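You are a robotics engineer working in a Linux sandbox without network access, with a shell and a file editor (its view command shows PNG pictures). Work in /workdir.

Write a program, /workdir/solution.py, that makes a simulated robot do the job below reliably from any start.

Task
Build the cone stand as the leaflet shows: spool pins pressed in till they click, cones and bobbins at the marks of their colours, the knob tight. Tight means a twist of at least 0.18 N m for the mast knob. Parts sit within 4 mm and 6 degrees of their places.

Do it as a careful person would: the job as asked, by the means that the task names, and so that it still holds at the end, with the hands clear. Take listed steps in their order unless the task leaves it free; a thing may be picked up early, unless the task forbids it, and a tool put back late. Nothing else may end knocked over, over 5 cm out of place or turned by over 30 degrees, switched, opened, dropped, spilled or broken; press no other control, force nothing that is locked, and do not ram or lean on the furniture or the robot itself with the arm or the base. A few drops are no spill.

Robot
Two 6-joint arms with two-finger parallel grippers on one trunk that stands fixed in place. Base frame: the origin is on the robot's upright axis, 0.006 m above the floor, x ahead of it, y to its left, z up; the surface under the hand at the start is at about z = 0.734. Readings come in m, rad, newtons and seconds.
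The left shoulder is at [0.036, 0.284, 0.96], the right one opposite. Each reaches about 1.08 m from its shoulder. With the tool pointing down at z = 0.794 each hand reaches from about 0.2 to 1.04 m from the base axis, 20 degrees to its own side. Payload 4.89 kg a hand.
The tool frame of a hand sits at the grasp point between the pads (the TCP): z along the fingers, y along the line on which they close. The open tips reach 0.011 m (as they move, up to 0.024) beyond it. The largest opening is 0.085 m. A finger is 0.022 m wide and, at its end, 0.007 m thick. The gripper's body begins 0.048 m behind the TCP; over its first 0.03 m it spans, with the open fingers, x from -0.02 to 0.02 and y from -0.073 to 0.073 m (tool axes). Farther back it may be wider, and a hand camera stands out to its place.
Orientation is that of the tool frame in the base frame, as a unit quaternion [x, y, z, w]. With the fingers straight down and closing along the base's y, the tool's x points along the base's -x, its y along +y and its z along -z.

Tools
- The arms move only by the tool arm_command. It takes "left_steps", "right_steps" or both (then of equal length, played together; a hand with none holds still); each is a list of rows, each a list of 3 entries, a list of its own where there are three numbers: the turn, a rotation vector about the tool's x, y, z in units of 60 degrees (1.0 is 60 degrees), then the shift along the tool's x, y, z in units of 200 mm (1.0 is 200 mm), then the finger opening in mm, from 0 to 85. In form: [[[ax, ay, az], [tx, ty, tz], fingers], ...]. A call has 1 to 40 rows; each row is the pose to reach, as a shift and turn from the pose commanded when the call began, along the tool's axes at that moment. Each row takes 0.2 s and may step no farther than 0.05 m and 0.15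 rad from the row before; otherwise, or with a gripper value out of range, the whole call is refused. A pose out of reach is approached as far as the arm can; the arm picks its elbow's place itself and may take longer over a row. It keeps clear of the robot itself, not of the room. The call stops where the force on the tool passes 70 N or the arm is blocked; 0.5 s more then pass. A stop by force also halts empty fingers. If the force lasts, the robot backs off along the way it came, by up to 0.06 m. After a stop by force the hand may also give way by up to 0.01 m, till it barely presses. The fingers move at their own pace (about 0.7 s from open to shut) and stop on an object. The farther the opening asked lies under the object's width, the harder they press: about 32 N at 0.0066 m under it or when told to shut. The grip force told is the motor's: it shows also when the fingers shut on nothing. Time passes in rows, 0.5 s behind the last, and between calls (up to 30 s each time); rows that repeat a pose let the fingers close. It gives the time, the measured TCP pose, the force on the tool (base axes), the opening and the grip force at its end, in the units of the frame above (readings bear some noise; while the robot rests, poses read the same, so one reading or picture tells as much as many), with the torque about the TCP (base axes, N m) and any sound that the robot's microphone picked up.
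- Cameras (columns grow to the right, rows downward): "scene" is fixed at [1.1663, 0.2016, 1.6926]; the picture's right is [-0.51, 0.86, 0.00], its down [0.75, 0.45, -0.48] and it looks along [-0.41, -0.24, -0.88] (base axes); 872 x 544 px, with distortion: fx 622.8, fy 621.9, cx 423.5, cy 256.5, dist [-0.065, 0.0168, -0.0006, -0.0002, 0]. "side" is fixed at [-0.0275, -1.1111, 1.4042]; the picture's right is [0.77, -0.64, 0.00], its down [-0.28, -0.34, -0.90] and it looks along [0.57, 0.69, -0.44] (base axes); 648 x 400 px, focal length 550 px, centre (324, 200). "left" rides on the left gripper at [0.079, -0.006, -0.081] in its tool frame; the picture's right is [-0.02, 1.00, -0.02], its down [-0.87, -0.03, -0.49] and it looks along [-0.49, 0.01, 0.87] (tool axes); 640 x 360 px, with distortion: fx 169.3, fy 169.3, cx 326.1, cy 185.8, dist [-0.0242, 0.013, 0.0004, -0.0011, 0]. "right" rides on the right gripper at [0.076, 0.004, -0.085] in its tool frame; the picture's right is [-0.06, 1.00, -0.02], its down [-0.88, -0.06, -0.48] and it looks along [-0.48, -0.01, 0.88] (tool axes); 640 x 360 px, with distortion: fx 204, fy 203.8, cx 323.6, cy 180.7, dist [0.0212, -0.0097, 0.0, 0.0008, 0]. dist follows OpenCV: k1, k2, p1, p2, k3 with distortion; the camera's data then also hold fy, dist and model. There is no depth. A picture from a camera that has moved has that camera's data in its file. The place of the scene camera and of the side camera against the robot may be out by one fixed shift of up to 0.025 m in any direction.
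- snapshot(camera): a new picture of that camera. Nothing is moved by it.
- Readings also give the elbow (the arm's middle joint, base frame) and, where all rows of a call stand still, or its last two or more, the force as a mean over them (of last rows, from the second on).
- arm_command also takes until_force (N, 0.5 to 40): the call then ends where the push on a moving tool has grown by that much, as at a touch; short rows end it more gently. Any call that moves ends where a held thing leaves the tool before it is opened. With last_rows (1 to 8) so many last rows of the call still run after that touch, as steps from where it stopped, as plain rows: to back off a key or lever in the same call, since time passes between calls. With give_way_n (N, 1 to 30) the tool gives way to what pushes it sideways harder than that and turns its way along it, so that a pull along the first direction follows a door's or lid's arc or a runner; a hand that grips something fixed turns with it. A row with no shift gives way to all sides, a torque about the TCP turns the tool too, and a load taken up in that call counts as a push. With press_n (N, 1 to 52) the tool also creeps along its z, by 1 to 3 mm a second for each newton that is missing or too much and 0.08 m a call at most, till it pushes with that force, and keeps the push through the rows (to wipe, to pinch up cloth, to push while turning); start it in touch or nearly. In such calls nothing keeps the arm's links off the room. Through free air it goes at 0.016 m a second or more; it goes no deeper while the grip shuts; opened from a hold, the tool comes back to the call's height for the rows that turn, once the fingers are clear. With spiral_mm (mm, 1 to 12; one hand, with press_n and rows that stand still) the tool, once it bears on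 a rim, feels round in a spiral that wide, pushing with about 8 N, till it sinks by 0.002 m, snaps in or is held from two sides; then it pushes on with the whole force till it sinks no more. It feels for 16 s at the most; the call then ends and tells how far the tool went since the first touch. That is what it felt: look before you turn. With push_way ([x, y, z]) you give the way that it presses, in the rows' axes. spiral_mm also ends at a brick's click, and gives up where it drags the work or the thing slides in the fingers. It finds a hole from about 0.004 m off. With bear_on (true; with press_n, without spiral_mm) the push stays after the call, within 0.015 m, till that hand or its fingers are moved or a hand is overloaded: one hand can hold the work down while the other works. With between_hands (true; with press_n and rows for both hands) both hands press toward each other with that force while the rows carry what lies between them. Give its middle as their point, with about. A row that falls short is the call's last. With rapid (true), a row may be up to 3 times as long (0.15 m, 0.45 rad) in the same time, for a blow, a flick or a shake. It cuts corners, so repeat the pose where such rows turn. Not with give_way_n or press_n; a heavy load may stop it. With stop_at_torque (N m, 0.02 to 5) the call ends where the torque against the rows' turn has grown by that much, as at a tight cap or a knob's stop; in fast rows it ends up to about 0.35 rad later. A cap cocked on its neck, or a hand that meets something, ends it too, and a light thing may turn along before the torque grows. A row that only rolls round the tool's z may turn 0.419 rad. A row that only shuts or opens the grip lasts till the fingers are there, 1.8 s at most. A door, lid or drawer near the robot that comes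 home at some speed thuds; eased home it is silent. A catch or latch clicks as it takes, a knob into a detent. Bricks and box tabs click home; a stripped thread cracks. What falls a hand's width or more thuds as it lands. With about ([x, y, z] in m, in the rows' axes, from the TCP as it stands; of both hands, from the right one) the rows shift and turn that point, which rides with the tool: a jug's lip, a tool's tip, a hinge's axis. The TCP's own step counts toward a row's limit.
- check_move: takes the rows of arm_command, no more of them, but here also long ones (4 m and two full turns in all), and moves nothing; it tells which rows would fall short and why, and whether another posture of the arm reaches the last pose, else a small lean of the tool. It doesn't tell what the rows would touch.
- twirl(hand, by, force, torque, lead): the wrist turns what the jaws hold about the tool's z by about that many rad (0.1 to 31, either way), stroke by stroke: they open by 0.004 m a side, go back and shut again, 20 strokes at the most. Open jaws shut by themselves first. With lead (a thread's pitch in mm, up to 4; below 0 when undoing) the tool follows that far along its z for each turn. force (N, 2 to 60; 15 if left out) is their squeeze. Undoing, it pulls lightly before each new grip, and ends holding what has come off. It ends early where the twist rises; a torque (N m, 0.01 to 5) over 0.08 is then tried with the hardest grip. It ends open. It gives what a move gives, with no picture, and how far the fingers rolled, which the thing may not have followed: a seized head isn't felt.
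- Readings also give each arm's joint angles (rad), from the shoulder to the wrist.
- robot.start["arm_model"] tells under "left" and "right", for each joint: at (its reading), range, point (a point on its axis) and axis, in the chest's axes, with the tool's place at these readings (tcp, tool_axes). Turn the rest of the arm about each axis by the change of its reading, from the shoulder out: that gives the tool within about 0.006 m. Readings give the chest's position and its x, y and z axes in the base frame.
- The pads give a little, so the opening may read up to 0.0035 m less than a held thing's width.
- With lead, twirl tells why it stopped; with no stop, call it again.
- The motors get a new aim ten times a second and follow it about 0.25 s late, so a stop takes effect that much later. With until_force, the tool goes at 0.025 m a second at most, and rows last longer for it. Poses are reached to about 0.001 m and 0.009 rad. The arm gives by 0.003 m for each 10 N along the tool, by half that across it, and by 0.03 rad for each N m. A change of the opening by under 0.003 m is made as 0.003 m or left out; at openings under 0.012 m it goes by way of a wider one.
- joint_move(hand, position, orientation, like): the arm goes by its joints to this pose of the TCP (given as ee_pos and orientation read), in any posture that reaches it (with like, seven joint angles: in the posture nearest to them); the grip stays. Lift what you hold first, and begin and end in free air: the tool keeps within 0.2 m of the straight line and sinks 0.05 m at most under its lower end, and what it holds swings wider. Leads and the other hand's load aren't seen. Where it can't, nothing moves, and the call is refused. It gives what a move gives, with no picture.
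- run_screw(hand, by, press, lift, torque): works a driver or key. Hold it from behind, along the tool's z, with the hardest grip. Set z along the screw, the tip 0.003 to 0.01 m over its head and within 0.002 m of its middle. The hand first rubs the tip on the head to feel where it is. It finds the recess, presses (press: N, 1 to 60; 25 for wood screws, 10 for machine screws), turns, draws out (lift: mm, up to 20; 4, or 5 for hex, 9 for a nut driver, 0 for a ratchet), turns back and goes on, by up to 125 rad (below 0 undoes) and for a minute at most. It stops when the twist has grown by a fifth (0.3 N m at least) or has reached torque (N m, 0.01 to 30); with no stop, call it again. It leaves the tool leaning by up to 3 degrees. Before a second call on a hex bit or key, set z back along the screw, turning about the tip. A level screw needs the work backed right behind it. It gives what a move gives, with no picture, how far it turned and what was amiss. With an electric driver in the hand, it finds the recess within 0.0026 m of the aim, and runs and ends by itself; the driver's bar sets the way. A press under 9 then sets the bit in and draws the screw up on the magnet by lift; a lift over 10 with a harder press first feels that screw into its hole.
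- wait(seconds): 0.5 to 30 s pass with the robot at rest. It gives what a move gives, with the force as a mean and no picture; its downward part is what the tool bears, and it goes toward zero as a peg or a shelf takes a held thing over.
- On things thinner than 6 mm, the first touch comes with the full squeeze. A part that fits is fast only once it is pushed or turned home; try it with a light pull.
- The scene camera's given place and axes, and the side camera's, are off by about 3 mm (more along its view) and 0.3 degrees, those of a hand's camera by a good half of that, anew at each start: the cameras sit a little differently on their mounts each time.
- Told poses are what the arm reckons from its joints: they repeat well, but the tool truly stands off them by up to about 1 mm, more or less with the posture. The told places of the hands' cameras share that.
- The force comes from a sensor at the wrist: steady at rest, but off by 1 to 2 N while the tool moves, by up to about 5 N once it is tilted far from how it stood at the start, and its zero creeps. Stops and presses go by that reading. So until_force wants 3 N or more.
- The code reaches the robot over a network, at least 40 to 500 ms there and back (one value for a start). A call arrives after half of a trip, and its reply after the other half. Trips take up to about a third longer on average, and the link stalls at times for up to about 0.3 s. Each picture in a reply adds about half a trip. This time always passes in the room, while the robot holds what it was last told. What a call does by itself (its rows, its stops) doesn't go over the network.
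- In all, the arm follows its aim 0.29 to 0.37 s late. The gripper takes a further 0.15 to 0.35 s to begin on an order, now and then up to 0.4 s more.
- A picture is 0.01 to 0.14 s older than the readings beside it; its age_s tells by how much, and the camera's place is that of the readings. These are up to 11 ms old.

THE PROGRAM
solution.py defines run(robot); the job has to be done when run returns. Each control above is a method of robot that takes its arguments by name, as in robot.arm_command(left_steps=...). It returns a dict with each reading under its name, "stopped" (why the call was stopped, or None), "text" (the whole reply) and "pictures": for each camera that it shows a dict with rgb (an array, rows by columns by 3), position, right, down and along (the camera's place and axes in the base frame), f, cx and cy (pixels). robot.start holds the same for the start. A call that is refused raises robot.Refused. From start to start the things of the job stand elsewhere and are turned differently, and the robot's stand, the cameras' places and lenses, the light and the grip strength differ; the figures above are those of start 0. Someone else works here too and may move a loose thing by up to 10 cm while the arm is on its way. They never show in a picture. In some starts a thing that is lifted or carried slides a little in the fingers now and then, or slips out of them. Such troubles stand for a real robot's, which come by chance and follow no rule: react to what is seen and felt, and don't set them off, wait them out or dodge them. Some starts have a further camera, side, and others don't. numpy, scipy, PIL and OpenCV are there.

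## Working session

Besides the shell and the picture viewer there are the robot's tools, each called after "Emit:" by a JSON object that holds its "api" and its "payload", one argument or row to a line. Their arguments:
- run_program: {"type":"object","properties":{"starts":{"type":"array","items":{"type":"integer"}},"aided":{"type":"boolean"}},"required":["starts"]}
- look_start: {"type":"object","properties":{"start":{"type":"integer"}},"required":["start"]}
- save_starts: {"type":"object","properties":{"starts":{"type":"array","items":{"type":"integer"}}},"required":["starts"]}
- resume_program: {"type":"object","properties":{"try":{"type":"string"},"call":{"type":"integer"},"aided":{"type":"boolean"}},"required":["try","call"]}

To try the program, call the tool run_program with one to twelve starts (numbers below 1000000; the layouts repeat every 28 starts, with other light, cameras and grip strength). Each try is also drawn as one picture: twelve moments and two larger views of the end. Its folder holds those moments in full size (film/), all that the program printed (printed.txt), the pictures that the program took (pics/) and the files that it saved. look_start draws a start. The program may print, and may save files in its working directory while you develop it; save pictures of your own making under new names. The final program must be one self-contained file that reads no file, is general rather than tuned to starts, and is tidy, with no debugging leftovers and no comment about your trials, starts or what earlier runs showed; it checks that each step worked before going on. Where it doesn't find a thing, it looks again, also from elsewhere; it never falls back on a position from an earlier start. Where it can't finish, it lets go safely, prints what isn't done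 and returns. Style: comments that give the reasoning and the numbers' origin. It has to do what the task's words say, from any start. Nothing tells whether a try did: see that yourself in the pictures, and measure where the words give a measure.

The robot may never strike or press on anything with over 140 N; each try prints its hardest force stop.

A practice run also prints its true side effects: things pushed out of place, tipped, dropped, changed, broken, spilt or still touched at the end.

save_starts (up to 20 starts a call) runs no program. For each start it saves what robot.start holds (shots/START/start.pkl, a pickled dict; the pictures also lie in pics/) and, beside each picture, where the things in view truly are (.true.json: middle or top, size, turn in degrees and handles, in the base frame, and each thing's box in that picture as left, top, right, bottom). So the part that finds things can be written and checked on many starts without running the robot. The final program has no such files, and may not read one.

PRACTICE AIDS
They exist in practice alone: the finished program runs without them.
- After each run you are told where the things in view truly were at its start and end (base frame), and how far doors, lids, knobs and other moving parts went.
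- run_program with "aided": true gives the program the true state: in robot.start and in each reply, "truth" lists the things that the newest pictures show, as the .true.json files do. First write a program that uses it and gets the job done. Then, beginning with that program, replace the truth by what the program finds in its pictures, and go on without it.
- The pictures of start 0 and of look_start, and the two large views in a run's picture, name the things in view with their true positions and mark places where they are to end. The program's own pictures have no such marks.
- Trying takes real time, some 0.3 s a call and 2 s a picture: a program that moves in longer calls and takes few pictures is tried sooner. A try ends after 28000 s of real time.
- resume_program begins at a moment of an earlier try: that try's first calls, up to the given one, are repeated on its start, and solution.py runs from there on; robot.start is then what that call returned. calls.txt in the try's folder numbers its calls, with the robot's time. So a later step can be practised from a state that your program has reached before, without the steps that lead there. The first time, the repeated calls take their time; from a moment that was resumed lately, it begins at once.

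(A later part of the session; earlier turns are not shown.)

```bash
cd /workdir; cat dev/src/e_scene.py
```

```text
# ---------------------------------------------------------------- what is where

# What there is to find besides the foot; large and plain things first, as they hide and resemble the small ones.
TALL_THINGS = [("leaflet", None), ("rack", "wood"), ("mast", None), *[("pin", None)] * 4,
               *[("cone", colour) for colour in ("red", "yellow", "green", "blue")], ("carton", "teal")]
LOW_THINGS = [("bar", None), ("cradle", "wood"), *[("holder", None)] * 4, ("knob", "orange"),
              ("bobbin", "purple"), ("bobbin", "pink")]
# The parts in the leaflet's order. For each: how far above home it first meets what it goes onto or into; how
# near it has to get to count as threaded in; and how far aside it may be and still slip in, by play and chamfers.
ENTRIES = {"bobbin": (21, 11, 1.0), "pin": (16, 13, 2.0), "holder": (59, 25, 2.0), "cone": (55, 12, 3.0),
           "mast": (30, 14, 1.0), "bar": (25, 5, 0.9), "knob": (13, 9.5, 1.0)}
# How far short of home a pin rests on its catch and the knob on the start of its thread.
PROUD = {"pin": 5, "knob": 6}
POSTS, WHEELS = ("pin", "mast"), ("bobbin", "knob")
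# The turn after which a thing looks the same again; things not listed are round.
PERIODS = {"foot": 360, "rack": 360, "leaflet": 360, "bar": 180, "cradle": 180, "mast": 180}
# How things may stand, as (lift in mm, pitch and spin in degrees): the bar on its cradle, the mast on the rack's plate.
STANDING = {"bar": [(0, 0, 0), (0, 3, 0), (14, 0, 0), (0, 6, 0)], "mast": [(4, 0, spin) for spin in range(0, 180, 30)]}
# The other ways in which parts rest, as (pitch, spin, yaw): cone and holder lie on their two widest rims.
# They also serve for setting a part down between two grips; an upturned bar is turned over by way of its end.
FALLEN = {"bobbin": [(90, 0)], "knob": [(90, 0)], "pin": [(90, 0)], "mast": [(90, 90), (90, 0)],
          "holder": [(112, 0), (180, 0)], "cone": [(95.5, 0), (180, 0)], "bar": [(90, 0), (90, 90, 90), (180, 0)]}
# All of the table that the arms can get at, and a strip behind it for what they might bump into.
WORK_AREA = np.array([(450.0, -800.0), (1200.0, 760.0)])
BACKDROP = np.array([(0.0, 0.0), (180.0, 0.0)])
# A sighting's merit is mostly over 0.55 where a thing truly is. A search through clutter gets up to
# about 0.35, and a look at the place that a thing has left stays under 0.2.
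FOUND, GONE = 0.46, 0.28

Sighting = namedtuple("Sighting", "merit share frame shape parent", defaults=[None])


class Thing:
    """A thing and where it is believed to be: on the table, or relative to a parent thing or arm."""

    def __init__(self, kind, colour, shape):
        self.kind, self.colour, self.shape = kind, colour, shape
        self.parent = self.local = None
        # Its frame in the scene's earlier views.
        self.former = None
        self.lost, self.alarms = True, 0
        # Held or just dropped: its frame then marks no obstacle.
        self.airborne = False

    def __str__(self):
        return f"{self.colour} {self.kind}" if self.kind in ("cone", "bobbin") else self.kind

    @property
    def frame(self):
        return self.parent.frame @ self.local if self.parent else self.local

    @frame.setter
    def frame(self, pose):
        self.local = inv(self.parent.frame) @ pose if self.parent else pose

    def attach(self, parent, pose=None):
        """Puts the thing at a pose; without one it is let go where it is, and falls."""
        self.airborne = pose is None or isinstance(parent, Arm)
        pose = self.frame if pose is None else pose
        self.parent = parent
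        self.frame = pose

    @property
    def middle(self):
        return apply(self.frame, self.shape.height / 2 * UP)

    @property
    def solids(self):
        return [solid.moved(self.frame) for solid in self.shape.solids]

    def room(self, table):
        """The solids to keep clear of. A lost part may stand anywhere near its last place, even on a boss."""
        solids = [] if self.airborne else self.solids
        if self.kind in ENTRIES and (self.lost or isinstance(self.parent, Thing) and self.parent.lost):
            levels = table, table + BOSS_TOP + self.shape.height
            solids.append(Solid(np.vstack([circle(110, z, self.middle[:2]) for z in levels])))
        return solids


def upright(pose):
    return tilt(pose) < 30 * DEG


def resting(shape, z, pitch, spin, yaw=0, slope=0.0):
    """The frame of a shape that rests at a height with its middle over the origin."""
    pose = frame(turn=(0, slope, 0)) @ frame(turn=yaw * DEG * UP) @ frame(turn=(0, pitch * DEG, 0))
    pose = pose @ frame(-shape.height / 2 * UP, spin * DEG * UP)
    return frame((z - apply(pose, shape.corners)[:, 2].min()) * UP) @ pose


def extent(shape, pose):
    """How far a shape reaches out from its middle, seen from above."""
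    return norm((apply(pose, shape.corners) - apply(pose, shape.height / 2 * UP))[:, :2], axis=1).max()


def freedom(thing, pose, span, propped=False):
    """How far a thing that is believed to be within span mm may be off in x, y, z, yaw, roll and pitch."""
    turn = span / max(extent(thing.shape, pose), 20)
    # The bar may lie on its cradle with one end or both, and a fallen part on anything.
    lift, slope = (span, turn) if propped or thing.kind == "bar" else (0.1, 1e-4)
    return span, span, lift, turn if thing.kind in PERIODS or not upright(pose) else 1e-4, slope, slope


def convincing(sightings, share=1.0, merit=FOUND):
    """The sightings that pass these marks, with a little more merit the more views show them."""
    return [seen._replace(merit=seen.merit + 0.03 * min(seen.share, 4)) for seen in sightings
            if seen.merit > merit and seen.share > share]


class Seat:
    """Where a part belongs: a frame on a base thing, or without a base a spot on the table."""

    def __init__(self, kind, base, local, scale=1.0, colour=None):
        self.kind, self.colour, self.base, self.local = kind, colour, base, local
        self.depth, self.threaded = scale * np.array(ENTRIES[kind][:2]) if base else (0, 12)
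        self.proud = PROUD.get(kind, 0) if base else 0
        self.part = None

    def frame(self, rise=0.0):
        """The part's frame when it is that far short of home."""
        return frame(rise * UP) @ (self.base.frame @ self.local if self.base else self.local)

    def fill(self, part):
        part.attach(self.base, self.frame(self.proud))
        self.part = part

    def clinch(self):
        """Notes that the part has been driven all the way home."""
        self.proud = 0
        self.fill(self.part)

    def lose(self, reason):
        """Notes that the part is not in the seat after all, and gives the setback to raise."""
        part, self.part = self.part, None
        part.attach(None, part.frame)
        part.lost = True
        return Setback(f"the {part} {reason}")

    def takes(self, thing):
        return thing.kind == self.kind and self.colour in (None, thing.colour)

    def holds(self, pose):
        """Whether a part at this frame is in the seat, well inside the task's 4 mm and 6 degrees."""
        off = inv(self.frame()) @ pose
        askew = abs(wrap(heading(off), np.pi)) if self.kind in PERIODS else 0
        return norm(off[:2, 3]) < 3 and -3 < off[2, 3] < 3 + self.proud and max(tilt(off), askew) < 5 * DEG


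class Scene:
    """The things on the table, kept up to date from the pictures."""

    def __init__(self):
        self.table = self.scale = self.foot = None
        self.things, self.seats, self.earlier_views = [], [], []
        # For each failed grasp the hand's pose and the part's supposed tilt, so that the next try differs.
        self.failures = np.zeros((0, 6))
        # The height up to which a hand has met something unseen on its way.
        self.unsafe = 0.0
        # Whether something suggests that a part has left its seat.
        self.suspect = False
        # How many mm the views may disagree by, until the cameras are calibrated.
        self.play = 1.5

    def all(self, kind):
        return [thing for thing in self.things if thing.kind == kind]

    def known(self, but=()):
        return [thing for thing in self.things if not thing.lost and thing not in but]

    def loose(self):
        return [thing for thing in self.known([seat.part for seat in self.seats]) if thing.kind in ENTRIES]

    def blockers(self, thing):
        return [solid for other in self.known([thing]) if other.kind != "carton" for solid in other.solids]

    def miss(self, part, pose):
        """Notes that a hand could not take a part at a pose. For one in the rack, first the rack is looked for."""
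        part.lost = self.doubt(part.shape, part.frame) > 0
        (part.parent or part).lost = True
        self.failures = np.vstack([self.failures, (*pose, tilt(part.frame))])

    def doubt(self, shape, pose):
        """What a sighting loses in merit for the grasps that have failed on its like."""
        gaps = norm(self.failures[:, None, :2] - apply(pose, shape.surface)[:, :2], axis=2).min(1)
        return 0.1 * ((gaps < 8) & (abs(self.failures[:, 5] - tilt(pose)) < 0.5)).sum()

    def sight(self, thing, views, span, pose=None, shape=None):
        """Fits a thing to the views within span (mm, or all six freedoms) of a pose, by default its own."""
        pose, shape = thing.frame if pose is None else pose, shape or thing.shape
        blockers = self.blockers(thing)
        if not len(shape.lines):
            return Sighting(likeness(shape, pose, thing.colour, views, blockers), len(views), pose, shape)
        spread = freedom(thing, pose, span) if np.isscalar(span) else span
        match = fit(shape, lambda values, _: nudged(pose, values), spread, views, blockers,
                    play=self.play if len(views) > 1 else 0.05)
        refined = nudged(pose, match.values)
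        alike = likeness(shape, refined, thing.colour, views, blockers)
        # The spots add a little to the edges' score. Without any likeness, as under a glare,
        # clear edges keep a thing from being missed, but are never enough to find it.
        merit = (match.score + 0.4 * min(alike, 0.5)) * np.clip(alike / 0.12, 0, 1)
        return Sighting(max(merit, min(match.score - 0.2, FOUND)), match.share, refined, shape)

    def find_foot(self, views):
        """Finds the foot, and from it the table's height and the kit's scale."""
        sweep, nominal, found = Sweep(views), foot_shape(1), []
        # The task gives the table at 734 mm, give or take 10, and sizes that differ by some percent.
        for scale, z in itertools.product((0.96, 1.04), (732, 744)):
            for pose in sweep.candidates(WORK_AREA, foot_shape(scale), None, frame(z * UP), np.arange(90) * 4 * DEG, 3):
                match = fit(nominal, lambda values, _: nudged(pose, values[:4]) @ zoom(scale + values[4]),
                            (3, 3, 5, 0.03, 0.025), views, play=self.play)
                found.append((match.score * min(match.share / 2, 1), nudged(pose, match.values[:4]), scale + match.values[4]))
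        score, pose, self.scale = max(found, key=lambda entry: entry[0])
        if score < GONE:
            raise Setback("the foot is not to be seen")
        self.table = pose[2, 3]
        self.foot = Thing("foot", None, shapes_of("foot", self.scale)[0])
        self.foot.frame, self.foot.lost = pose, False
        self.things = [self.foot]

    def take_stock(self, inventory, views):
        self.things += [Thing(kind, colour, shapes_of(kind, self.scale)[0]) for kind, colour in inventory]
        self.find_lost(views, [], everywhere=True)

    def remember(self, views):
        """Keeps views of the whole table, against which a fallen part stands out later."""
        self.earlier_views = views
        for thing in self.things:
            thing.former = thing.frame

    def find_lost(self, views, earlier, everywhere):
        """Gives each lost thing the best place in these views that no known thing takes up."""
        sweep = Sweep(views)
        for thing in self.things:
            if not thing.lost:
                continue
            area = self.area_for(thing, everywhere)
            # A place that another thing has taken is hidden by it.
            guesses = [seen for seen in self.standing_guesses(thing, views, sweep, area) if seen.share > 0.6]
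            # At first sight a part is looked for on another face only if no upright one is left.
            if thing.kind in ENTRIES and (thing.local is not None or not guesses):
                guesses += self.fallen_guesses(thing, views, sweep.since(earlier), area)
            guesses = [seen for seen in guesses if not self.counted(thing.kind, seen)]
            merits = [seen.merit - self.doubt(seen.shape, seen.frame) - self.staleness(thing, seen, earlier) for seen in guesses]
            # A doubtful place will do in the last resort.
            if max(merits, default=0) > (GONE if everywhere else FOUND):
                seen = guesses[np.argmax(merits)]
                unmoved = thing.local is not None and norm((seen.frame - thing.frame)[:3, 3]) < 3
                thing.shape, thing.lost, thing.alarms = seen.shape, False, (thing.alarms + 1) * unmoved
                thing.attach(seen.parent, seen.frame)

    def counted(self, kind, seen):
        """Whether a sighting is of a part that is known already, such as a pin that stands a little askew."""
        middle = apply(seen.frame, seen.shape.height / 2 * UP)
        return any(other.kind == kind and norm((other.middle - middle)[:2]) < 8 for other in self.known())

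    def staleness(self, thing, seen, earlier):
        """What a part's sighting loses in merit because its edges were there before it, on something else."""
        if not earlier or thing.kind not in ENTRIES or norm((seen.frame - thing.former)[:2, 3]) < 8:
            return 0
        return max(self.sight(thing, earlier, 0.5, seen.frame).merit - 0.15, 0)

    def area_for(self, thing, everywhere):
        rack, = self.all("rack")
        if thing.local is None and thing.kind == "mast" and not rack.lost:
            return apply(rack.frame, self.scale * np.array(RACK_MAST))[:2] + np.array([[-70.0], [70.0]])
        if thing.local is None or everywhere:
            return WORK_AREA + BACKDROP * (thing.kind in ("leaflet", "carton"))
        # A co-worker moves things by up to 100 mm.
        return thing.middle[:2] + (130 + max(thing.shape.radius, thing.shape.height)) * np.array([[-1], [1]])

    def candidates(self, thing, views, sweep, area, shape, rest, period):
        """Rough frames at which a shape may rest in a given way. A step of yaw moves its far end by 7 mm."""
        yaws = np.arange(-period / 2 * DEG, period / 2 * DEG, min(7 / extent(shape, rest), 0.3))
        blockers = self.blockers(thing)
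        for pose in sweep.candidates(area, shape, thing.colour, rest, yaws, 12):
            overlap = buried(apply(pose, shape.surface[::3]), blockers, 3).mean()
            if (overlap < 0.1 or thing.kind == "carton") and likeness(shape, pose, thing.colour, views, blockers) > 0.06:
                yield pose

    def standing_guesses(self, thing, views, sweep, area):
        """The sightings of a thing in the rack, at its last place, or as it may stand at the start."""
        rack, = self.all("rack")
        for slot in {"pin": RACK_PINS, "mast": [RACK_MAST]}.get(thing.kind, []) if not rack.lost else []:
            pose = rack.frame @ frame(self.scale * np.array(slot))
            if thing.local is None or norm((pose - thing.frame)[:2, 3]) < 8:
                # Bright metal hardly shows against the rack. A pin is taken to be in its hole till the
                # fingers miss it; the mast, which may also stand beside its socket, has to show faintly.
                seen = self.sight(thing, views, 0.7, pose)
                if thing.kind == "pin" or seen.merit > GONE:
                    yield seen._replace(merit=max(seen.merit + 0.2, FOUND + 0.05), parent=rack)
        if thing.local is not None and not thing.airborne:
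            yield from convincing([self.sight(thing, views, 3)], 0.6)
        # A lone pin is too like the pegs and corners about it; it is only found by what has changed.
        for shape in shapes_of(thing.kind, self.scale) if thing.kind != "pin" else []:
            for lift, pitch, spin in STANDING.get(thing.kind, [(0, 0, 0)]):
                # The leaflet faces the robot.
                period = 360 if pitch else {**PERIODS, "leaflet": 90, "mast": 1}.get(thing.kind, 1)
                poses = self.candidates(thing, views, sweep, area, shape, resting(shape, self.table + lift, pitch, spin), period)
                yield from convincing(self.sight(thing, views, 3, pose, shape) for pose in poses)

    def fallen_guesses(self, thing, views, sweep, area):
        """The sightings of a part that has fallen into a seat, or lies in any way on the table or on other things."""
        shape, blockers = thing.shape, self.blockers(thing)
        poses = [seat.frame(seat.proud) for seat in self.seats if seat.kind == thing.kind and not seat.part]
        poses = [pose for pose in poses if norm(pose[:2, 3] - thing.middle[:2]) < 15]
        # The steps in the scene are the foot's plate, 14 mm high, and the bosses and the rack, 13 mm more.
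        for angles, (lift, rise) in itertools.product([(0, 0), *FALLEN[thing.kind]],
                                                      [*itertools.product((0, PLATE_TOP), (0, 15, -15)), (27, 0)]):
            length = np.ptp(apply(resting(shape, 0, *angles), shape.corners)[:, 0])
            if length > 40 or not rise:
                rest = resting(shape, self.table + lift * self.scale, *angles, slope=rise / (0.75 * length))
                period = 360 if angles[0] % 180 or rise else PERIODS.get(thing.kind, 1)
                poses += [pose for pose in self.candidates(thing, views, sweep, area, shape, rest, period)
                          if not lift or buried(apply(pose, shape.surface) - 5 * UP, blockers, -3).any()]
        for pose in poses:
            level = propped = self.sight(thing, views, 3, pose)
            for _ in range(2):
                if propped.merit > 0.2:
                    propped = self.sight(thing, views, freedom(thing, pose, 3, propped=True), propped.frame)
            # A fit that is free to tilt gains up to 0.08 from that freedom alone.
            yield from convincing([level, propped._replace(merit=propped.merit - 0.08)], 1, FOUND - 0.12)

    def calibrate(self, arms, views):
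        """Finds how each camera truly sits, from the foot seen all round and from the pads in the pictures.

        The told places are off by some 2 mm, more than the fits of the kit allow.
        """
        def place(values, view):
            own = values[5:].reshape(2, 9)[[arm.side for arm in arms].index(view.side)]
            error = view.camera @ inv(frame(own[:3], own[3:6])) @ inv(view.camera)
            return error @ frame(own[6:]) @ nudged(self.foot.frame, values[:4]) @ zoom(self.scale + values[4])

        # The foot's pose and scale; then for each arm the camera's shift and turn and the arm's own error.
        spread = (3, 3, 3, 0.01, 0.01) + (1.7, 1.7, 2.2, 0.003, 0.003, 0.003, 0.4, 0.4, 0.4) * 2
        nominal, blockers = foot_shape(1), self.blockers(self.foot)
        values = fit(nominal, place, spread, views, blockers, roam=0.4, rounds=4).values
        traces = [Trace(nominal, place, values, view, blockers) for view in views]
        if any(trace.share > 0.5 and trace.agreement().mean() < 0.2 for trace in traces):
            raise Setback("the pictures disagree about the foot's place")
        self.foot.frame = nudged(self.foot.frame, values[:4])
        for arm, own in zip(arms, values[5:].reshape(2, 9)):
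            arm.camera_error = arm.camera_error @ frame(own[:3], own[3:6])
            its_views = [view for view in views if view.side == arm.side]
            for view in its_views:
                view.camera = view.camera @ frame(own[:3], own[3:6])
            pads = fit(pad_edges(arm.width), lambda shift, view: view.tool @ frame(shift), (1.5, 1.5, 1.5),
                       [view.without_hand() for view in its_views], play=0.1)
            arm.pad_error = arm.pad_error @ frame(pads.values)
        scale, self.scale, self.table, self.play = self.scale, self.scale + values[4], self.table + values[2], 0.4
        for thing in self.things:
            thing.shape = shapes_of(thing.kind, self.scale)[shapes_of(thing.kind, scale).index(thing.shape)]
        for thing in self.known([self.foot]):
            if thing.parent:
                thing.local[:3, 3] *= self.scale / scale
            else:
                thing.frame = self.sight(thing, views, 2, frame(values[2] * UP) @ thing.frame).frame

    def refresh(self, view):
        """Marks as lost what should be in plain view in a picture and isn't, or fits far better a little aside.

        After two false alarms a thing is taken to be merely hard to see. On a part in its seat one picture only casts doubt.
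        """
        for thing in self.known():
            if thing.kind == "carton" or thing.airborne or thing.alarms >= 2 or norm(thing.middle - view.eye) > 420:
                continue
            seen = self.sight(thing, [view], 0.7)
            if seen.share < (0.25 if thing is self.foot else 0.6) or seen.merit > FOUND + 0.1:
                continue
            if thing.parent:
                self.suspect |= seen.merit < GONE and thing.kind not in POSTS
            else:
                thing.lost = seen.merit < GONE or self.sight(thing, [view], 4).merit > seen.merit + 0.2

    def audit(self, views):
        """Raises a setback unless an overview shows the foot and the parts where they are believed to be.

        There a part's merit is over 0.45, and that of an empty place under 0.25. A holder under its
        cone shows too little to be judged, and a pin is either fast or still to be felt for.
        """
        seats = {seat.part: seat for seat in self.seats}
        for thing in self.known():
            if thing.kind in ("foot", *ENTRIES) and thing.kind != "pin" and thing.alarms < 2:
                seen = self.sight(thing, views, 0.7)
                if seen.share > 2.5 and seen.merit < 0.35:
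                    thing.lost = self.suspect = True
                    raise seats[thing].lose("has left its seat") if thing in seats else Setback(f"the {thing} has moved")
        self.suspect = False

    def colours_of_marks(self, views, places, radius, colours):
        """Which of the colours each of the foot's marks bears."""
        shapes = [Shape(self.scale).mark(circle(radius, PLATE_TOP, at), paint=1) for at in places]
        table = [[likeness(shape, self.foot.frame, colour, views, self.blockers(self.foot)) for colour in colours]
                 for shape in shapes]
        return [colours[index] for index in linear_sum_assignment(np.array(table), maximize=True)[1]]
```

```bash
cd /workdir; cat dev/src/f_plan.py
```

```text
# ---------------------------------------------------------------- grips and paths

BLOCKED = 100.0


class Relief:
    """Height maps of all that stands on the table, widened by several margins.

    Hands come and go straight up and down, so whatever is above the map is clear all the way.
    """

    CELL = 2
    LOW, SIZE = np.array([100, -1100]), (700, 1100)

    def __init__(self, scene, meant=()):
        """The things that are meant to be close to the hand count only with the tightest margin."""
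        self.table, self.failures, self.unsafe = scene.table, scene.failures, scene.unsafe
        standing = [thing for thing in scene.things if thing.local is not None]
        others = self.tops([thing for thing in standing if thing not in meant])
        self.bare = np.maximum(others, self.tops([thing for thing in standing if thing in meant]))
        self.maps = [self.widened(self.bare, 4), self.widened(others, 10), self.widened(others, 20)]
        coarse = self.bare.reshape(self.SIZE[0] // 5, 5, -1, 5).max((1, 3))
        self.arm_maps = [self.domed(coarse, Limb.GIRTH + margin) for margin in (8, 30)]

    def tops(self, things):
        heights = np.full(self.SIZE, self.table, np.float32)
        for solid in [solid for thing in things for solid in thing.room(self.table)]:
            low, high = (np.clip(self.cells(extreme), 0, self.SIZE)
                         for extreme in (solid.corners.min(0), solid.corners.max(0) + self.CELL))
            window = np.s_[low[0]:high[0], low[1]:high[1]]
            places = self.LOW + self.CELL * np.moveaxis(np.mgrid[window], 0, -1)
            slope = solid.planes[:, 2] + 1e-9
            crossing = -(places @ solid.planes[:, :2].T + solid.planes[:, 3]) / slope
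            top, bottom = crossing[..., slope > 0].min(-1), crossing[..., slope < 0].max(-1)
            heights[window] = np.maximum(heights[window], np.where(top >= bottom, top, 0))
        return heights

    def widened(self, heights, margin):
        size = 2 * margin // self.CELL + 1
        return cv2.dilate(heights, cv2.getStructuringElement(cv2.MORPH_ELLIPSE, (size, size)))

    def domed(self, heights, radius):
        """How low the middle of a ball may come."""
        steps = 5 * self.CELL * np.arange(-9, 10)
        room = radius ** 2 - steps[:, None] ** 2 - steps ** 2
        return ndimage.grey_dilation(heights, footprint=room > 0, structure=np.sqrt(np.maximum(room, 0)))

    def cells(self, points):
        return ((points[..., :2] - self.LOW) / self.CELL + 0.5).astype(int)

    def room(self, points, maps):
        """For each map and each row of points, by how much the lowest point clears the map."""
        i, j = np.moveaxis(self.cells(points) // (self.SIZE[0] // len(maps[0])), -1, 0)
        index = np.ravel_multi_index((i, j), maps[0].shape, mode="clip")
        return np.array([(points[..., 2] - heights.ravel()[index]).min(-1) for heights in maps]).T

    def arm_cost(self, arm, poses):
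        return (self.room(arm.bones(poses), self.arm_maps) < 0) @ (BLOCKED, 0.6)

    def grip_cost(self, arm, poses, grip):
        """The pads may come within a millimetre of what is under them, and at a pinch brush past what is beside them.

        The rest of the hand wants more room.
        """
        pads, rest = (carried(poses, points) for points in arm.hand_points(grip.opening, round(grip.width)))
        close = self.room(rest, self.maps) < (3, 9, 18)
        blocked = close[:, 0] | (self.room(pads, [self.bare])[:, 0] < 0.8)
        close |= self.room(pads, self.maps) < (0.8, -8, -16)
        change = poses[:, None] - self.failures[:, :5]
        repeats = ((norm(change[..., :3], axis=2) < 25) & (abs(wrap(change[..., 3], np.pi)) < 0.5)).sum(1)
        return BLOCKED * blocked + close @ (8, 1.2, 0.3) + self.arm_cost(arm, poses) + 1.5 * repeats

    def travel_cost(self, arm, poses):
        opening = round(arm.width if arm.held else arm.opening)
        load = [apply(arm.held.local, arm.held.shape.surface)] if arm.held else []
        points = carried(poses, np.vstack([*arm.hand_points(opening, opening), *load]))
        lowest = points[..., 2].min(1)
        # A co-worker may have put a cone in the way of a hand that has not looked yet, so it had better pass higher.
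        low = 0.1 * (lowest < self.table + 125) * (not load) + (lowest < self.unsafe)
        return (self.room(points, self.maps) < (3, 10, 20)) @ (BLOCKED, 4, 1) + self.arm_cost(arm, poses) + low


def route(relief, arm, goal):
    """The poses that take a hand up, across and down to a goal, at the lowest height that is well clear."""
    start, options = arm.pose, []
    for height in np.arange(max(start[2], goal[2]), max(start[2], goal[2], 1150) + 1, 30):
        corners = [start, raised(start, height - start[2]), raised(goal, height - goal[2]), goal]
        legs = [arm.drawn_in(straight(a, b, 30 if index != 1 else 12)) for index, (a, b) in enumerate(zip(corners, corners[1:]))]
        costs = [relief.travel_cost(arm, leg) for leg in legs]
        # Straight above its ends the way is as clear as they are.
        for cost, leg, end in zip(costs[::2], legs[::2], (start, goal)):
            cost[norm(leg[:, :2] - end[:2], axis=1) < 1] = 0
        options.append((np.concatenate(costs).sum() + height / 300, corners))
        if np.concatenate(costs).sum() == 0:
            break
    cost, corners = min(options, key=lambda option: option[0])
    if cost > BLOCKED:
        raise Setback(f"there is no clear way for the {arm.side} hand")
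    if arm.held:
        # A part is carried low as far as the way is clear, since from higher up it would bounce and roll away.
        way, rise = straight(start, raised(goal, start[2] - goal[2]), 12), corners[1][2] - start[2]
        costs = sum(relief.travel_cost(arm, arm.drawn_in(raised(way, by))) for by in np.arange(0, rise + 1, 30))
        for climb in way[np.cumsum(costs) == 0][-2:-1]:
            corners[1:2] = climb, raised(climb, rise)
    poses = []
    for a, b in zip(corners, corners[1:]):
        if abs(b - a).max() > 0.01:
            # The arm follows 0.3 s late; a pause at each corner keeps it from cutting across.
            poses += [*straight(a, b, 34), b]
    return arm.drawn_in(np.array(poses or [goal]))


Grip = namedtuple("Grip", "frame width opening cost")
# For each kind: the heights of the pads' lowest corner on the part, the best first; the largest
# lean in degrees; and where along or round the part the pads may sit, as (x, y, turn in degrees).
GRIP_CHOICES = {
    "bobbin": ((2,), 36, [(x, 0, 0) for x in (0, -5, 5)]),
    "knob": ((2,), 36, [(x, 0, 0) for x in (0, -5, 5)]),
    "pin": ((45, 35, 54), 60, [(0, 0, 0)]),
    "holder": ((9, 13, 19), 48, [(0, 0, 0)]),
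    "cone": ((62, 70, 52), 48, [(0, 0, 0)]),
    "mast": ((125, 105, 140), 60, [(0, 0, 0), (0, 0, 90)]),
    "bar": ((2, 4.5), 42, [(x, 0, 0) for x in (0, -60, 60, -100, 100)]),
    "foot": ((20,), 36, [(*SOCKET, 0), (*SOCKET, 90)]),
}
# Where the pads' middle may sit on a lying part, as (x, z, cost); the costly sites serve to get it out into the open.
# On a wheel the tips have to reach past its middle, or they squeeze it out.
LYING_SITES = {
    "bobbin": [(0, 10, 0)],
    "knob": [(0, 12, 0)],
    "pin": [(0, 50, 0), (0, 60, 0), (0, 69, 0)],
    "holder": [(0, 24, 0), (0, 28, 0), (0, 34, 0)],
    "cone": [(0, 67, 0), (0, 77, 0), (0, 85, 0), (0, 35, 3)],
    "mast": [(0, 120, 0), (0, 140, 0), (0, 155, 0), (0, 80, 3), (0, 30, 5)],
    "bar": [(0, 6, 0), (-60, 6, 5), (60, 6, 5)],
}
# The part's axis crosses the pads this far behind their tips.
PAD_DEPTH = 10
# A hand waits this far above a part or a seat's mouth while it looks.
HOVER = 24


def pad_drop(lean):
    """How far the pads' lowest corner is below the point at which they hold a part; they are 22 mm wide."""
    return 11 * abs(np.sin(lean)) + PAD_DEPTH * np.cos(lean)


def pad_middle(width):
    return (tip_length(width) - PAD_DEPTH) * UP


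@lru_cache(maxsize=None)
def grips_of(kind, scale, fallen=False):
    """The ways to hold a part, each with the tool's frame in the part's."""
    heights, largest, sites = GRIP_CHOICES[kind]
    shape, holds, grips = shapes_of(kind, scale)[0], [], []
    for (rank, height), lean, (x, y, turn) in itertools.product(enumerate(heights), range(-largest, largest + 1, 6), sites):
        # Upright and central grips are the surest. A lean that lowers the camera also spoils its view.
        holds.append((tool_frame(np.array([x * scale, y * scale, height * scale + pad_drop(lean * DEG), turn * DEG, lean * DEG])),
                      3 * (lean / largest) ** 2 + max(lean, 0) / 100 + 0.15 * rank + abs(x) / 10))
    # A lying part is taken with a lean one way and stood up with a lean the other way. The pads go as low
    # as they can, or a little less where the part is seen too deep in what it lies on.
    rests = [resting(shape, 0, *angles) for angles in FALLEN[kind]] if fallen else []
    for rest, lean in itertools.product(rests, range(-72, 49, 8)):
        # A wheel on its rim can also be got out of a corner by its two faces.
        for (along, level, toll), turn in itertools.product(LYING_SITES[kind], (0, 180, 90) if kind in WHEELS else (0, 180)):
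            x, y, z = apply(rest, (along * scale, 0, level * scale)) * ((0, 0, 1) if turn == 90 else 1)
            for rank, height in enumerate(sorted({max(z, gap + pad_drop(lean * DEG)) for gap in (1.1, 2.6)})):
                hold = inv(rest) @ tool_frame(np.array([x, y, height, turn * DEG, lean * DEG]))
                holds.append((hold, toll + 2 * rank + (lean / 60) ** 2 + min((tool_pose(hold)[4] / (60 * DEG)) ** 2, 2)))
    for hold, cost in holds:
        x, y, z = apply(inv(hold), shape.surface).T
        beyond = np.max([abs(x) - 11, z - PAD_DEPTH, PAD_DEPTH - 37 - z], 0)
        least, width, most = (2 * abs(y[beyond < margin]).max(initial=3.9 * scale) for margin in (-2, 0, 2))
        # Pads that only graze a wider part, such as a holder's flange, give no sure grip.
        if most - least < 5:
            grips.append(Grip(hold @ frame(-pad_middle(width)), width, 2 * round(width / 2) + 14, cost))
    return grips


def symmetries(shape, kind):
    """The turns of a part that change nothing; bobbins, knob and pins are also the same at both ends."""
    spins = [frame(turn=spin * DEG * UP) for spin in range(0, 360, PERIODS.get(kind, 15))]
    flip = frame(shape.height * UP, (0, np.pi, 0))
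    return np.array(spins + [flip @ spin for spin in spins if kind in (*WHEELS, "pin")])


def tips_level(pose, grip):
    """The height of the pads' lowest corner."""
    return apply(tool_frame(pose), pad_middle(grip.width))[2] - pad_drop(pose[4])


def headroom(shape, place, pose, grip):
    """The rise that takes the finger tips from a grip to HOVER above the part's top."""
    return apply(place, shape.corners)[:, 2].max() - tips_level(pose, grip) + HOVER


def stations(relief, arm, part, grips, place, depth=0.0):
    """For each grip, the cost and the hand's pose of the best way to hold a part at a place and rise above it."""
    places = place @ symmetries(part.shape, part.kind)
    costs, best = np.full(len(grips), 2 * BLOCKED), np.zeros((len(grips), 5))
    for index, grip in enumerate(grips):
        frames = places @ grip.frame
        # The fingers point downward and close along a level line; they square a part that is askew by up to 20 degrees.
        askew = np.where(frames[:, 2, 2] < -0.2, abs(frames[:, 2, 1]), 1)
        poses = arm.unwound(tool_pose(frames[askew < np.clip(askew.min() + 0.02, 0.2, 0.35)], pad_middle(grip.width)))
        if len(poses):
            if part.kind in WHEELS and upright(place):
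                # The tips reach up to 5 mm under a wheel that was taken off its rim, so it is let go that much higher.
                poses = raised(poses, max(place[2, 3] + 1.5 - tips_level(poses[0], grip), 0))
            rise = max(headroom(part.shape, place, poses[0], grip), depth + HOVER)
            poses = poses[arm.reaches(poses) & arm.reaches(raised(poses, rise))]
        if len(poses):
            spare, roll, _ = arm.posture(raised(poses, rise))
            cost = relief.grip_cost(arm, poses, grip) + np.maximum(30 - spare, 0) / 40 + 0.05 * abs(roll)
            costs[index], best[index] = cost.min(), poses[cost.argmin()]
    return costs, best


def knob_stroke(relief, arms, grips, place):
    """The arm, grip and poses of the best stroke that turns the knob clockwise, seen from above.

    Where the knob is too far for an upright hand, the hand leans and swings round the knob's axis.
    """
    step, options = 7 * DEG, []
    spins = np.array([frame(turn=spin * UP) for spin in np.arange(0, 2 * np.pi, step)])
    for arm, grip in itertools.product(arms, grips):
        poses = arm.unwound(tool_pose(place @ spins @ grip.frame))
        poses = poses[np.argsort(-poses[:, 3])]
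        good = arm.reaches(raised(poses, 10), 15) & (relief.grip_cost(arm, poses, grip) < 1)
        for span, in ndimage.find_objects(ndimage.label(good)[0]):
            # Each stroke that a revolution takes counts as much as a lean of 20 degrees.
            options.append((2 * np.pi / (np.ptp(poses[span, 3]) + 1e-3) + grip.cost, arm, grip, poses[span]))
    if not options or min(option[0] for option in options) > 15:
        raise Setback("no hand can turn the knob")
    return min(options, key=lambda option: option[0])[1:]


def thumb_pose(relief, arms, point):
    """The arm and pose, as upright as its reach allows, that put the shut fingers' tips on a point."""
    poses = np.array([(*point, yaw * DEG, lean * DEG) for yaw in range(0, 360, 15) for lean in range(-40, 41, 4)])
    poses[:, :3] -= tip_length(0) * tool_axes(poses)[..., 2]
    options = []
    for arm in arms:
        own = arm.unwound(poses)
        # The room is checked 12 mm higher, where a leaning tip's low corner clears what it is to press.
        costs = relief.grip_cost(arm, raised(own, 12), Grip(None, 0, 0, 0)) + BLOCKED * ~arm.reaches(raised(own, HOVER))
        costs += 10 * abs(own[:, 4]) + 0.05 * abs(own[:, 3] - arm.pose[3]) + norm(point - arm.pose[:3]) / 1000
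        options.append((costs.min(), arm, own[costs.argmin()]))
    if min(option[0] for option in options) > BLOCKED:
        raise Setback("no hand can press the pin from above")
    return min(options, key=lambda option: option[0])[1:]


def clear_above(relief, arm, pose):
    """The lowest pose over this one that is clear and within reach."""
    poses = arm.unwound(arm.drawn_in(np.array([raised(pose, rise) for rise in range(0, 240, 20)])))
    return poses[np.argmin(np.floor(relief.travel_cost(arm, poses)) + 2 * BLOCKED * ~arm.reaches(poses, 0))]


def vantage(relief, arm, target, yaw, lean, distance):
    """A clear pose from which the camera looks at a target past the finger tips."""
    pose = np.r_[target, yaw, lean]
    sight = np.array([-np.sin(16 * DEG), 0, np.cos(16 * DEG)])
    pose[:3] -= tool_axes(pose) @ (arm.mount[:3, 3] + distance * sight)
    return clear_above(relief, arm, pose)
```

```bash
cd /workdir; sed -n 1,340p dev/src/g_job.py
```

```text
# ---------------------------------------------------------------- choosing what to do

Move = namedtuple("Move", "cost arm part grip pose seat")


class Planner:
    """Decides which hand takes which part, by which grip, and where to."""

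    # What setting a part down on the way costs, in the units of the grips' costs.
    STOPOVER = 2

    def __init__(self, scene, arms):
        self.scene, self.arms = scene, arms
        # The ground that the kit is laid out on is surely on the table.
        places = np.array([part.middle[:2] for part in scene.loose()])
        self.ground = np.array([places.min(0), places.max(0)])

    def pickups(self, part, grips):
        relief = Relief(self.scene, [part])
        return [stations(relief, arm, part, grips, part.frame) for arm in self.arms]

    def deliveries(self, part, grips, seat):
        """As pickups, for a part that is already in its seat, so that the fingers have room to let go."""
        scene, ghost = copy.copy(self.scene), Thing(part.kind, None, part.shape)
        ghost.frame, ghost.lost = seat.frame(), False
        scene.things = [ghost if thing is part else thing for thing in scene.things]
        relief = Relief(scene, [ghost, seat.base])
        return [stations(relief, arm, part, grips, seat.frame(), seat.depth) for arm in self.arms]

    def best_move(self, part, grips, pickups, deliveries, seat):
        moves = []
        for arm, (fetch, poses), (bring, _) in zip(self.arms, pickups, deliveries):
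            costs = fetch + bring + [grip.cost for grip in grips]
            moves.append(Move(costs.min(), arm, part, grips[costs.argmin()], poses[costs.argmin()], seat))
        return min(moves, key=lambda move: move.cost)

    def gaps(self, ignored):
        """A function that tells for points how far they are from all other things, seen from above."""
        relief = Relief(self.scene, ignored)
        gaps = Relief.CELL * ndimage.distance_transform_edt(relief.maps[1] <= self.scene.table + 0.5)
        return lambda points: gaps[tuple(np.moveaxis(relief.cells(points), -1, 0))]

    def free_spots(self, part, near, standing=True, lying=False):
        """Clear places on the table for a part, turned in several ways."""
        gaps, spots = self.gaps([part]), []
        grid = np.array([(x, y, 0) for x, y in itertools.product(*map(np.arange, *self.ground, (25, 25)))])
        ways = [((0, 0), yaw) for yaw in range(0, PERIODS.get(part.kind, 1), 30) if standing]
        ways += [(angles, yaw) for angles in FALLEN[part.kind] for yaw in range(90, 271, 45) if lying and angles[0] < 180]
        for angles, yaw in ways:
            rest = frame(turn=yaw * DEG * UP) @ resting(part.shape, self.scene.table, *angles)
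            outlines = grid[:, None] + apply(rest, part.shape.surface[::5])
            room = gaps(outlines).min(1)
            # A hand that leans far over wants much more room than an upright one.
            costs = norm(grid[:, :2] - near[:2], axis=1) - 3 * np.minimum(room, 120 if lying else 60)
            costs[(room < 8) | (outlines[..., 0].min(1) < self.ground[0, 0] - 40)] = np.inf
            for _ in range(2 if angles[0] or yaw else 4):
                if costs.min() < np.inf:
                    spots.append(Seat(part.kind, None, frame(grid[costs.argmin()]) @ rest))
                    costs[norm(grid - grid[costs.argmin()], axis=1) < 90] = np.inf
        return spots

    def choose(self, seats):
        """The next move towards filling these seats.

        The seat that is hardest to get at comes first, while its neighbours are empty; but a
        fallen part goes before all others, as it may be in their way.
        """
        parts = [part for part in self.scene.loose() if any(seat.takes(part) for seat in seats)]
        fallen = [part for part in parts if not upright(part.frame)]
        for group in filter(None, (fallen, [part for part in parts if part not in fallen])):
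            grips = grips_of(seats[0].kind, self.scene.scale, group is fallen)
            pickups = {part: self.pickups(part, grips) for part in group}
            deliveries = {seat: self.deliveries(next(filter(seat.takes, group)), grips, seat)
                          for seat in seats if any(map(seat.takes, group))}
            effort = [grip.cost for grip in grips]
            for seat in sorted(deliveries, key=lambda seat: -min((costs + effort).min() for costs, _ in deliveries[seat])):
                fitting = {part: pickups[part] for part in group if seat.takes(part)}
                moves = [self.best_move(part, grips, fitting[part], deliveries[seat], seat) for part in fitting]
                if min(move.cost for move in moves) > 2 * self.STOPOVER:
                    moves += self.detours(fitting, grips, deliveries[seat], group is fallen)
                if min(move.cost for move in moves) < BLOCKED:
                    return min(moves, key=lambda move: move.cost)
        move = self.clearing_move([part.middle for part in parts] + [seat.frame()[:3, 3] for seat in seats])
        if not move:
            # They may not be where they seem to be, so they are looked for anew.
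            for part in parts:
                self.scene.miss(part, np.r_[part.middle, 0, 0])
            raise Setback(f"no hand can get at the next {seats[0].kind} or its place")
        return move

    def detours(self, pickups, grips, deliveries, lying):
        """Moves that set a part down where it can be taken anew, also by the other hand, once or twice."""
        part = next(iter(pickups))
        # Both arms reach the front of the table between them. Pins and mast would not stand safely.
        spots = self.free_spots(part, np.array([self.ground[0, 0] + 80, 0]), part.kind not in POSTS, lying)
        stops = [self.deliveries(part, grips, spot) for spot in spots]

        def leg(start, end):
            return self.best_move(part, grips, start, end, None).cost + self.STOPOVER

        direct = [leg(stop, deliveries) for stop in stops]
        onward = [min(own, *[leg(stop, other) + rest for other, rest in zip(stops, direct)]) for stop, own in zip(stops, direct)]
        return [move._replace(cost=move.cost + rest) for spot, stop, rest in zip(spots, stops, onward)
                for move in [self.best_move(each, grips, pickups[each], stop, spot) for each in pickups]]

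    def clearing_move(self, places):
        """A move that takes the loose part nearest to one of these places out of the way, or None."""
        def distance(part):
            return min(norm((part.middle - place)[:2]) or np.inf for place in places)

        for part in sorted(self.scene.loose(), key=distance):
            if distance(part) < 130 and part.kind not in POSTS:
                grips = grips_of(part.kind, self.scene.scale, not upright(part.frame))
                pickups = self.pickups(part, grips)
                moves = [self.best_move(part, grips, pickups, self.deliveries(part, grips, spot), spot)
                         for spot in self.free_spots(part, part.middle)
                         if min(norm(spot.local[:2, 3] - place[:2]) for place in places) > 130]
                if moves and min(move.cost for move in moves) < BLOCKED:
                    return min(moves, key=lambda move: move.cost)
        return None

    def foot_move(self):
        """A move that draws the foot nearer if no hand could hold the bar's hub over the mast, else None.

        It stays inside the 50 mm and 30 degrees by which a thing may be out of place.
        """
        foot, scale = self.scene.foot, self.scene.scale
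        holds = np.array([frame(turn=spin * UP) @ grip.frame for grip in grips_of("bar", scale) if grip.cost < 2 for spin in (0, np.pi)])
        head = frame(scale * np.r_[SOCKET, PLATE_TOP + MAST_SHOULDER + ENTRIES["bar"][0]] + HOVER * UP)

        def spare(pose):
            return max(arm.posture(tool_pose(pose @ head @ holds))[0].max() for arm in self.arms)

        if spare(foot.frame) > 12:
            return None
        gaps = self.gaps([foot] + [seat.part for seat in self.scene.seats])
        # The foot is too heavy to be twisted by its socket. It turns as a dragged plate does: by
        # the pull's lever times the way, over the square of its 100 mm radius of gyration.
        lever = foot.frame[:3, :3] @ head[:3, 3]
        goals = [(nudged(foot.frame, (*way, np.cross(lever, way)[2] / 100 ** 2)), size)
                 for size in (20, 30, 42) for way in circle(size, 0)]
        rated = [(min(spare(goal), 35) - size / 10, goal) for goal, size in goals if gaps(apply(goal, foot.shape.surface)).min() > 0]
        if not rated:
            return None
        seat, grips = Seat("foot", None, max(rated, key=lambda entry: entry[0])[1]), grips_of("foot", scale)
        pickups = self.pickups(foot, grips)
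        move = self.best_move(foot, grips, pickups, pickups, seat)
        return move if move.cost < BLOCKED else None

    def holding_pose(self, arm, seat):
        """The best pose of the hand with its part in a seat, as the part sits in the fingers now, or None."""
        grip = arm.grip._replace(frame=inv(arm.held.local))
        costs, poses = stations(Relief(self.scene, [seat.base]), arm, arm.held, [grip], seat.frame(), seat.depth - 8)
        return poses[0] if costs[0] < BLOCKED else None


# ---------------------------------------------------------------- the job

def search_pattern(step):
    """Offsets along and across the pads that leave no gap of a step, the likeliest first.

    The pads centre a part between them, so it is more often off along them.
    """
    i, j = np.mgrid[-6:7, -4:5].reshape(2, -1)
    offsets = step * np.c_[i + j % 2 / 2, 0.87 * j]
    return offsets[np.argsort(norm(offsets * (1, 1.5), axis=1), kind="stable")[1:45]]


class Twister:
    """Screws the knob down by strokes of one hand, and feels its twist at the wrist."""

    # The thread is M5, 0.8 mm a turn.
    LEAD = 0.8 / (2 * np.pi)
    STEP = 0.04
    # The task asks for 0.18 N m, and a reading is off by up to 0.03.
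    TIGHT = 0.21

    def __init__(self, arm, grip, stroke, axis):
        self.arm, self.grip, self.axis = arm, grip, axis
        self.first, self.last = stroke[[0, -1], 3]
        self.stroke = np.array([raised(pose, self.LEAD * (pose[3] - self.last)) for pose in stroke])
        self.idle, self.proofs = None, 0
        # The pads slip over the knob's lobes from about 0.3 N m on.
        self.demand = 0.28

    def at(self, yaw):
        return np.array([np.interp(-yaw, -self.stroke[:, 3], column) for column in self.stroke.T])

    def swing(self, yaw, **options):
        self.arm.move([self.at(pose[3]) for pose in straight(self.arm.pose, self.at(yaw))] + [self.at(yaw)], **options)

    def gauge(self):
        """Reads the torque along the stroke with open fingers: where the hand leans, its zero wanders by 0.3 N m."""
        yaws, torques = np.linspace(self.first, self.last, 11), []
        for yaw in yaws:
            self.swing(yaw)
            torques.append(self.arm.torque_about(self.axis))
        self.idle = np.polynomial.Polynomial.fit(yaws, torques, 3)

    def twist(self):
        return self.arm.torque_about(self.axis) - self.idle(self.arm.pose[3])

    def turn(self):
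        """One stroke; gives the twist that ended it, or None.

        It runs freely till the torque rises, and goes on from there in small steps. Slipping pads meet
        a lobe every 0.8 rad, so 22 steps without a twist show that the knob still turns.
        """
        twists, patience = [0], 22 * self.proofs
        for _ in np.arange(self.last, self.first, self.STEP):
            if self.arm.pose[3] - self.STEP < self.last:
                break
            if not patience:
                self.swing(self.last, stop_at_torque=0.12)
                self.proofs, patience = 0, 7
                continue
            self.swing(self.arm.pose[3] - self.STEP, stop_at_torque=1)
            twists.append(self.twist())
            if min(twists[-2:]) > self.demand:
                return np.mean(twists[-2:])
            patience -= 1
            if twists[-1] > 0.12:
                # The demand eases slowly, in case the grip is too weak for it.
                patience, self.demand = 22, max(self.demand - 0.001, self.TIGHT)
        return None

    def run_down(self):
        """True once two strokes in a row have ended on a twist that was gone when the fingers opened."""
        arm, turned = self.arm, 0.0
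        self.gauge()
        # The knob has some 5 mm to go; 10 mm allow for strokes that slip.
        while self.proofs < 2 and turned < 10 / self.LEAD:
            self.swing(self.first)
            arm.fingers(0)
            if abs(arm.width - self.grip.width) > 4:
                break
            twist = self.turn()
            arm.fingers(self.grip.opening)
            self.proofs += twist is not None and twist - self.twist() > self.TIGHT
            turned += max(self.first - arm.pose[3], 1)
        arm.fingers(self.grip.opening)
        return self.proofs == 2


class Builder:
    """Carries out the leaflet's steps and checks each of them."""

    def __init__(self, robot):
        self.arms = [Arm(robot, "left"), Arm(robot, "right")]
        self.scene = Scene()
        self.planner = self.move = None
        self.marks = {}
        # Each search of the whole table looks from other angles.
        self.search_yaws = itertools.cycle((0, 1, -1))
        self.jams = 0
        self.foot_drawn = False

    # ------------------------------------------------------------ getting about and looking

    def travel(self, arm, goal):
        """Takes a hand to a goal. Only one arm is ever out over the table."""
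        for mover, aim in [(other, other.rest) for other in self.arms if other is not arm] + [(arm, goal)]:
            if mover is not arm and norm(mover.pose[:3] - aim[:3]) < 20:
                continue
            try:
                if self.scene.things:
                    mover.move(route(Relief(self.scene), mover, aim))
                else:
                    above = raised(mover.pose, max(aim[2] - mover.pose[2], 0))
                    mover.move([*straight(mover.pose, above), *straight(above, aim), aim])
            except Bump:
                self.scene.unsafe = max(self.scene.unsafe, mover.pose[2])
                raise

    def overview(self, yaw):
        """Pictures of the whole table from 280 mm up, well above the mast."""
        views = []
        for arm, tracks in zip(self.arms, ((400, 110), (-540, -200))):
            for y, row in zip(tracks, ((570, 720, 860), (860, 720, 570))):
                for x in row:
                    views.append(self.look_from(arm, arm.drawn_in(np.array([[x + 60 * abs(yaw), y, 1020.0, yaw, 0]]))[0]))
        return views

    def look_from(self, arm, pose):
        self.travel(arm, clear_above(Relief(self.scene), arm, pose) if arm.held else arm.unwound(pose))
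        return arm.look(wide=True)

    def look_round(self, arm, target, angles, distance):
        """Pictures of a place from several (yaw, lean) in degrees, reckoned from the arm's own direction."""
        relief, bearing = Relief(self.scene), np.arctan2(*(target - arm.shoulder)[1::-1])
        return [self.look_from(arm, vantage(relief, arm, target, bearing + yaw * DEG, lean * DEG, distance))
                for yaw, lean in angles]

    def survey(self):
        """Finds what is tall, so that the hands can get close to the foot, and then the rest."""
        scene, wide = self.scene, self.overview(next(self.search_yaws))
        scene.find_foot(wide)
        scene.take_stock(TALL_THINGS, wide)
        self.find_lost()
        self.study_foot(wide)
        scene.take_stock(LOW_THINGS, wide)
        self.find_lost()
        scene.remember(wide)
        self.planner = Planner(scene, self.arms)
        return True

    def study_foot(self, wide):
        """Calibrates the cameras on close pictures of the foot from all sides, and reads the colours of its marks."""
        scene = self.scene
        angles = (130, -25), (70, 0), (0, 15), (-70, -20), (-130, 0)
        views = wide + [view for arm in self.arms for view in self.look_round(arm, scene.foot.middle, angles, 230)]
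        scene.calibrate(self.arms, views)
        self.marks = {"bobbin": scene.colours_of_marks(views, PEGS, 12.4, ("pink", "purple")),
                      "cone": scene.colours_of_marks(views, DOTS, 3, ("red", "yellow", "green", "blue"))}

    def inspect(self):
        """Checks the work so far in a new overview, and keeps it for later searches."""
        views = self.overview(0)
        self.scene.audit(views)
        self.scene.remember(views)
        return True

    def find_lost(self):
        """Looks for lost things round their last places, then all over the table."""
        scene = self.scene

        def missing():
            return [thing for thing in scene.things if thing.lost and thing.kind in (*ENTRIES, "foot")]

        for thing in scene.things:
            if thing.lost and thing.local is not None:
                place = np.r_[thing.middle[:2], scene.table] if thing.airborne else thing.middle
                arm = min(self.arms, key=lambda arm: norm(place - arm.shoulder) + norm(place - arm.pose[:3]))
                views = self.look_round(arm, place, ((0, -16), (70, 8), (-70, 8)), 290)
                # The nearest of the earlier pictures are taken again, so that what has changed stands out.
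                nearest = sorted(scene.earlier_views, key=lambda view: norm(view.eye - place) + 1000 * ~view.sees(place[None])[0])
                earlier = [view for view in scene.earlier_views if view in nearest[:7] and thing.kind in ENTRIES]
                views += [self.look_from(self.arms[view.side == "right"], tool_pose(view.tool)) for view in earlier]
                scene.find_lost(views, earlier, everywhere=False)
        if missing():
```

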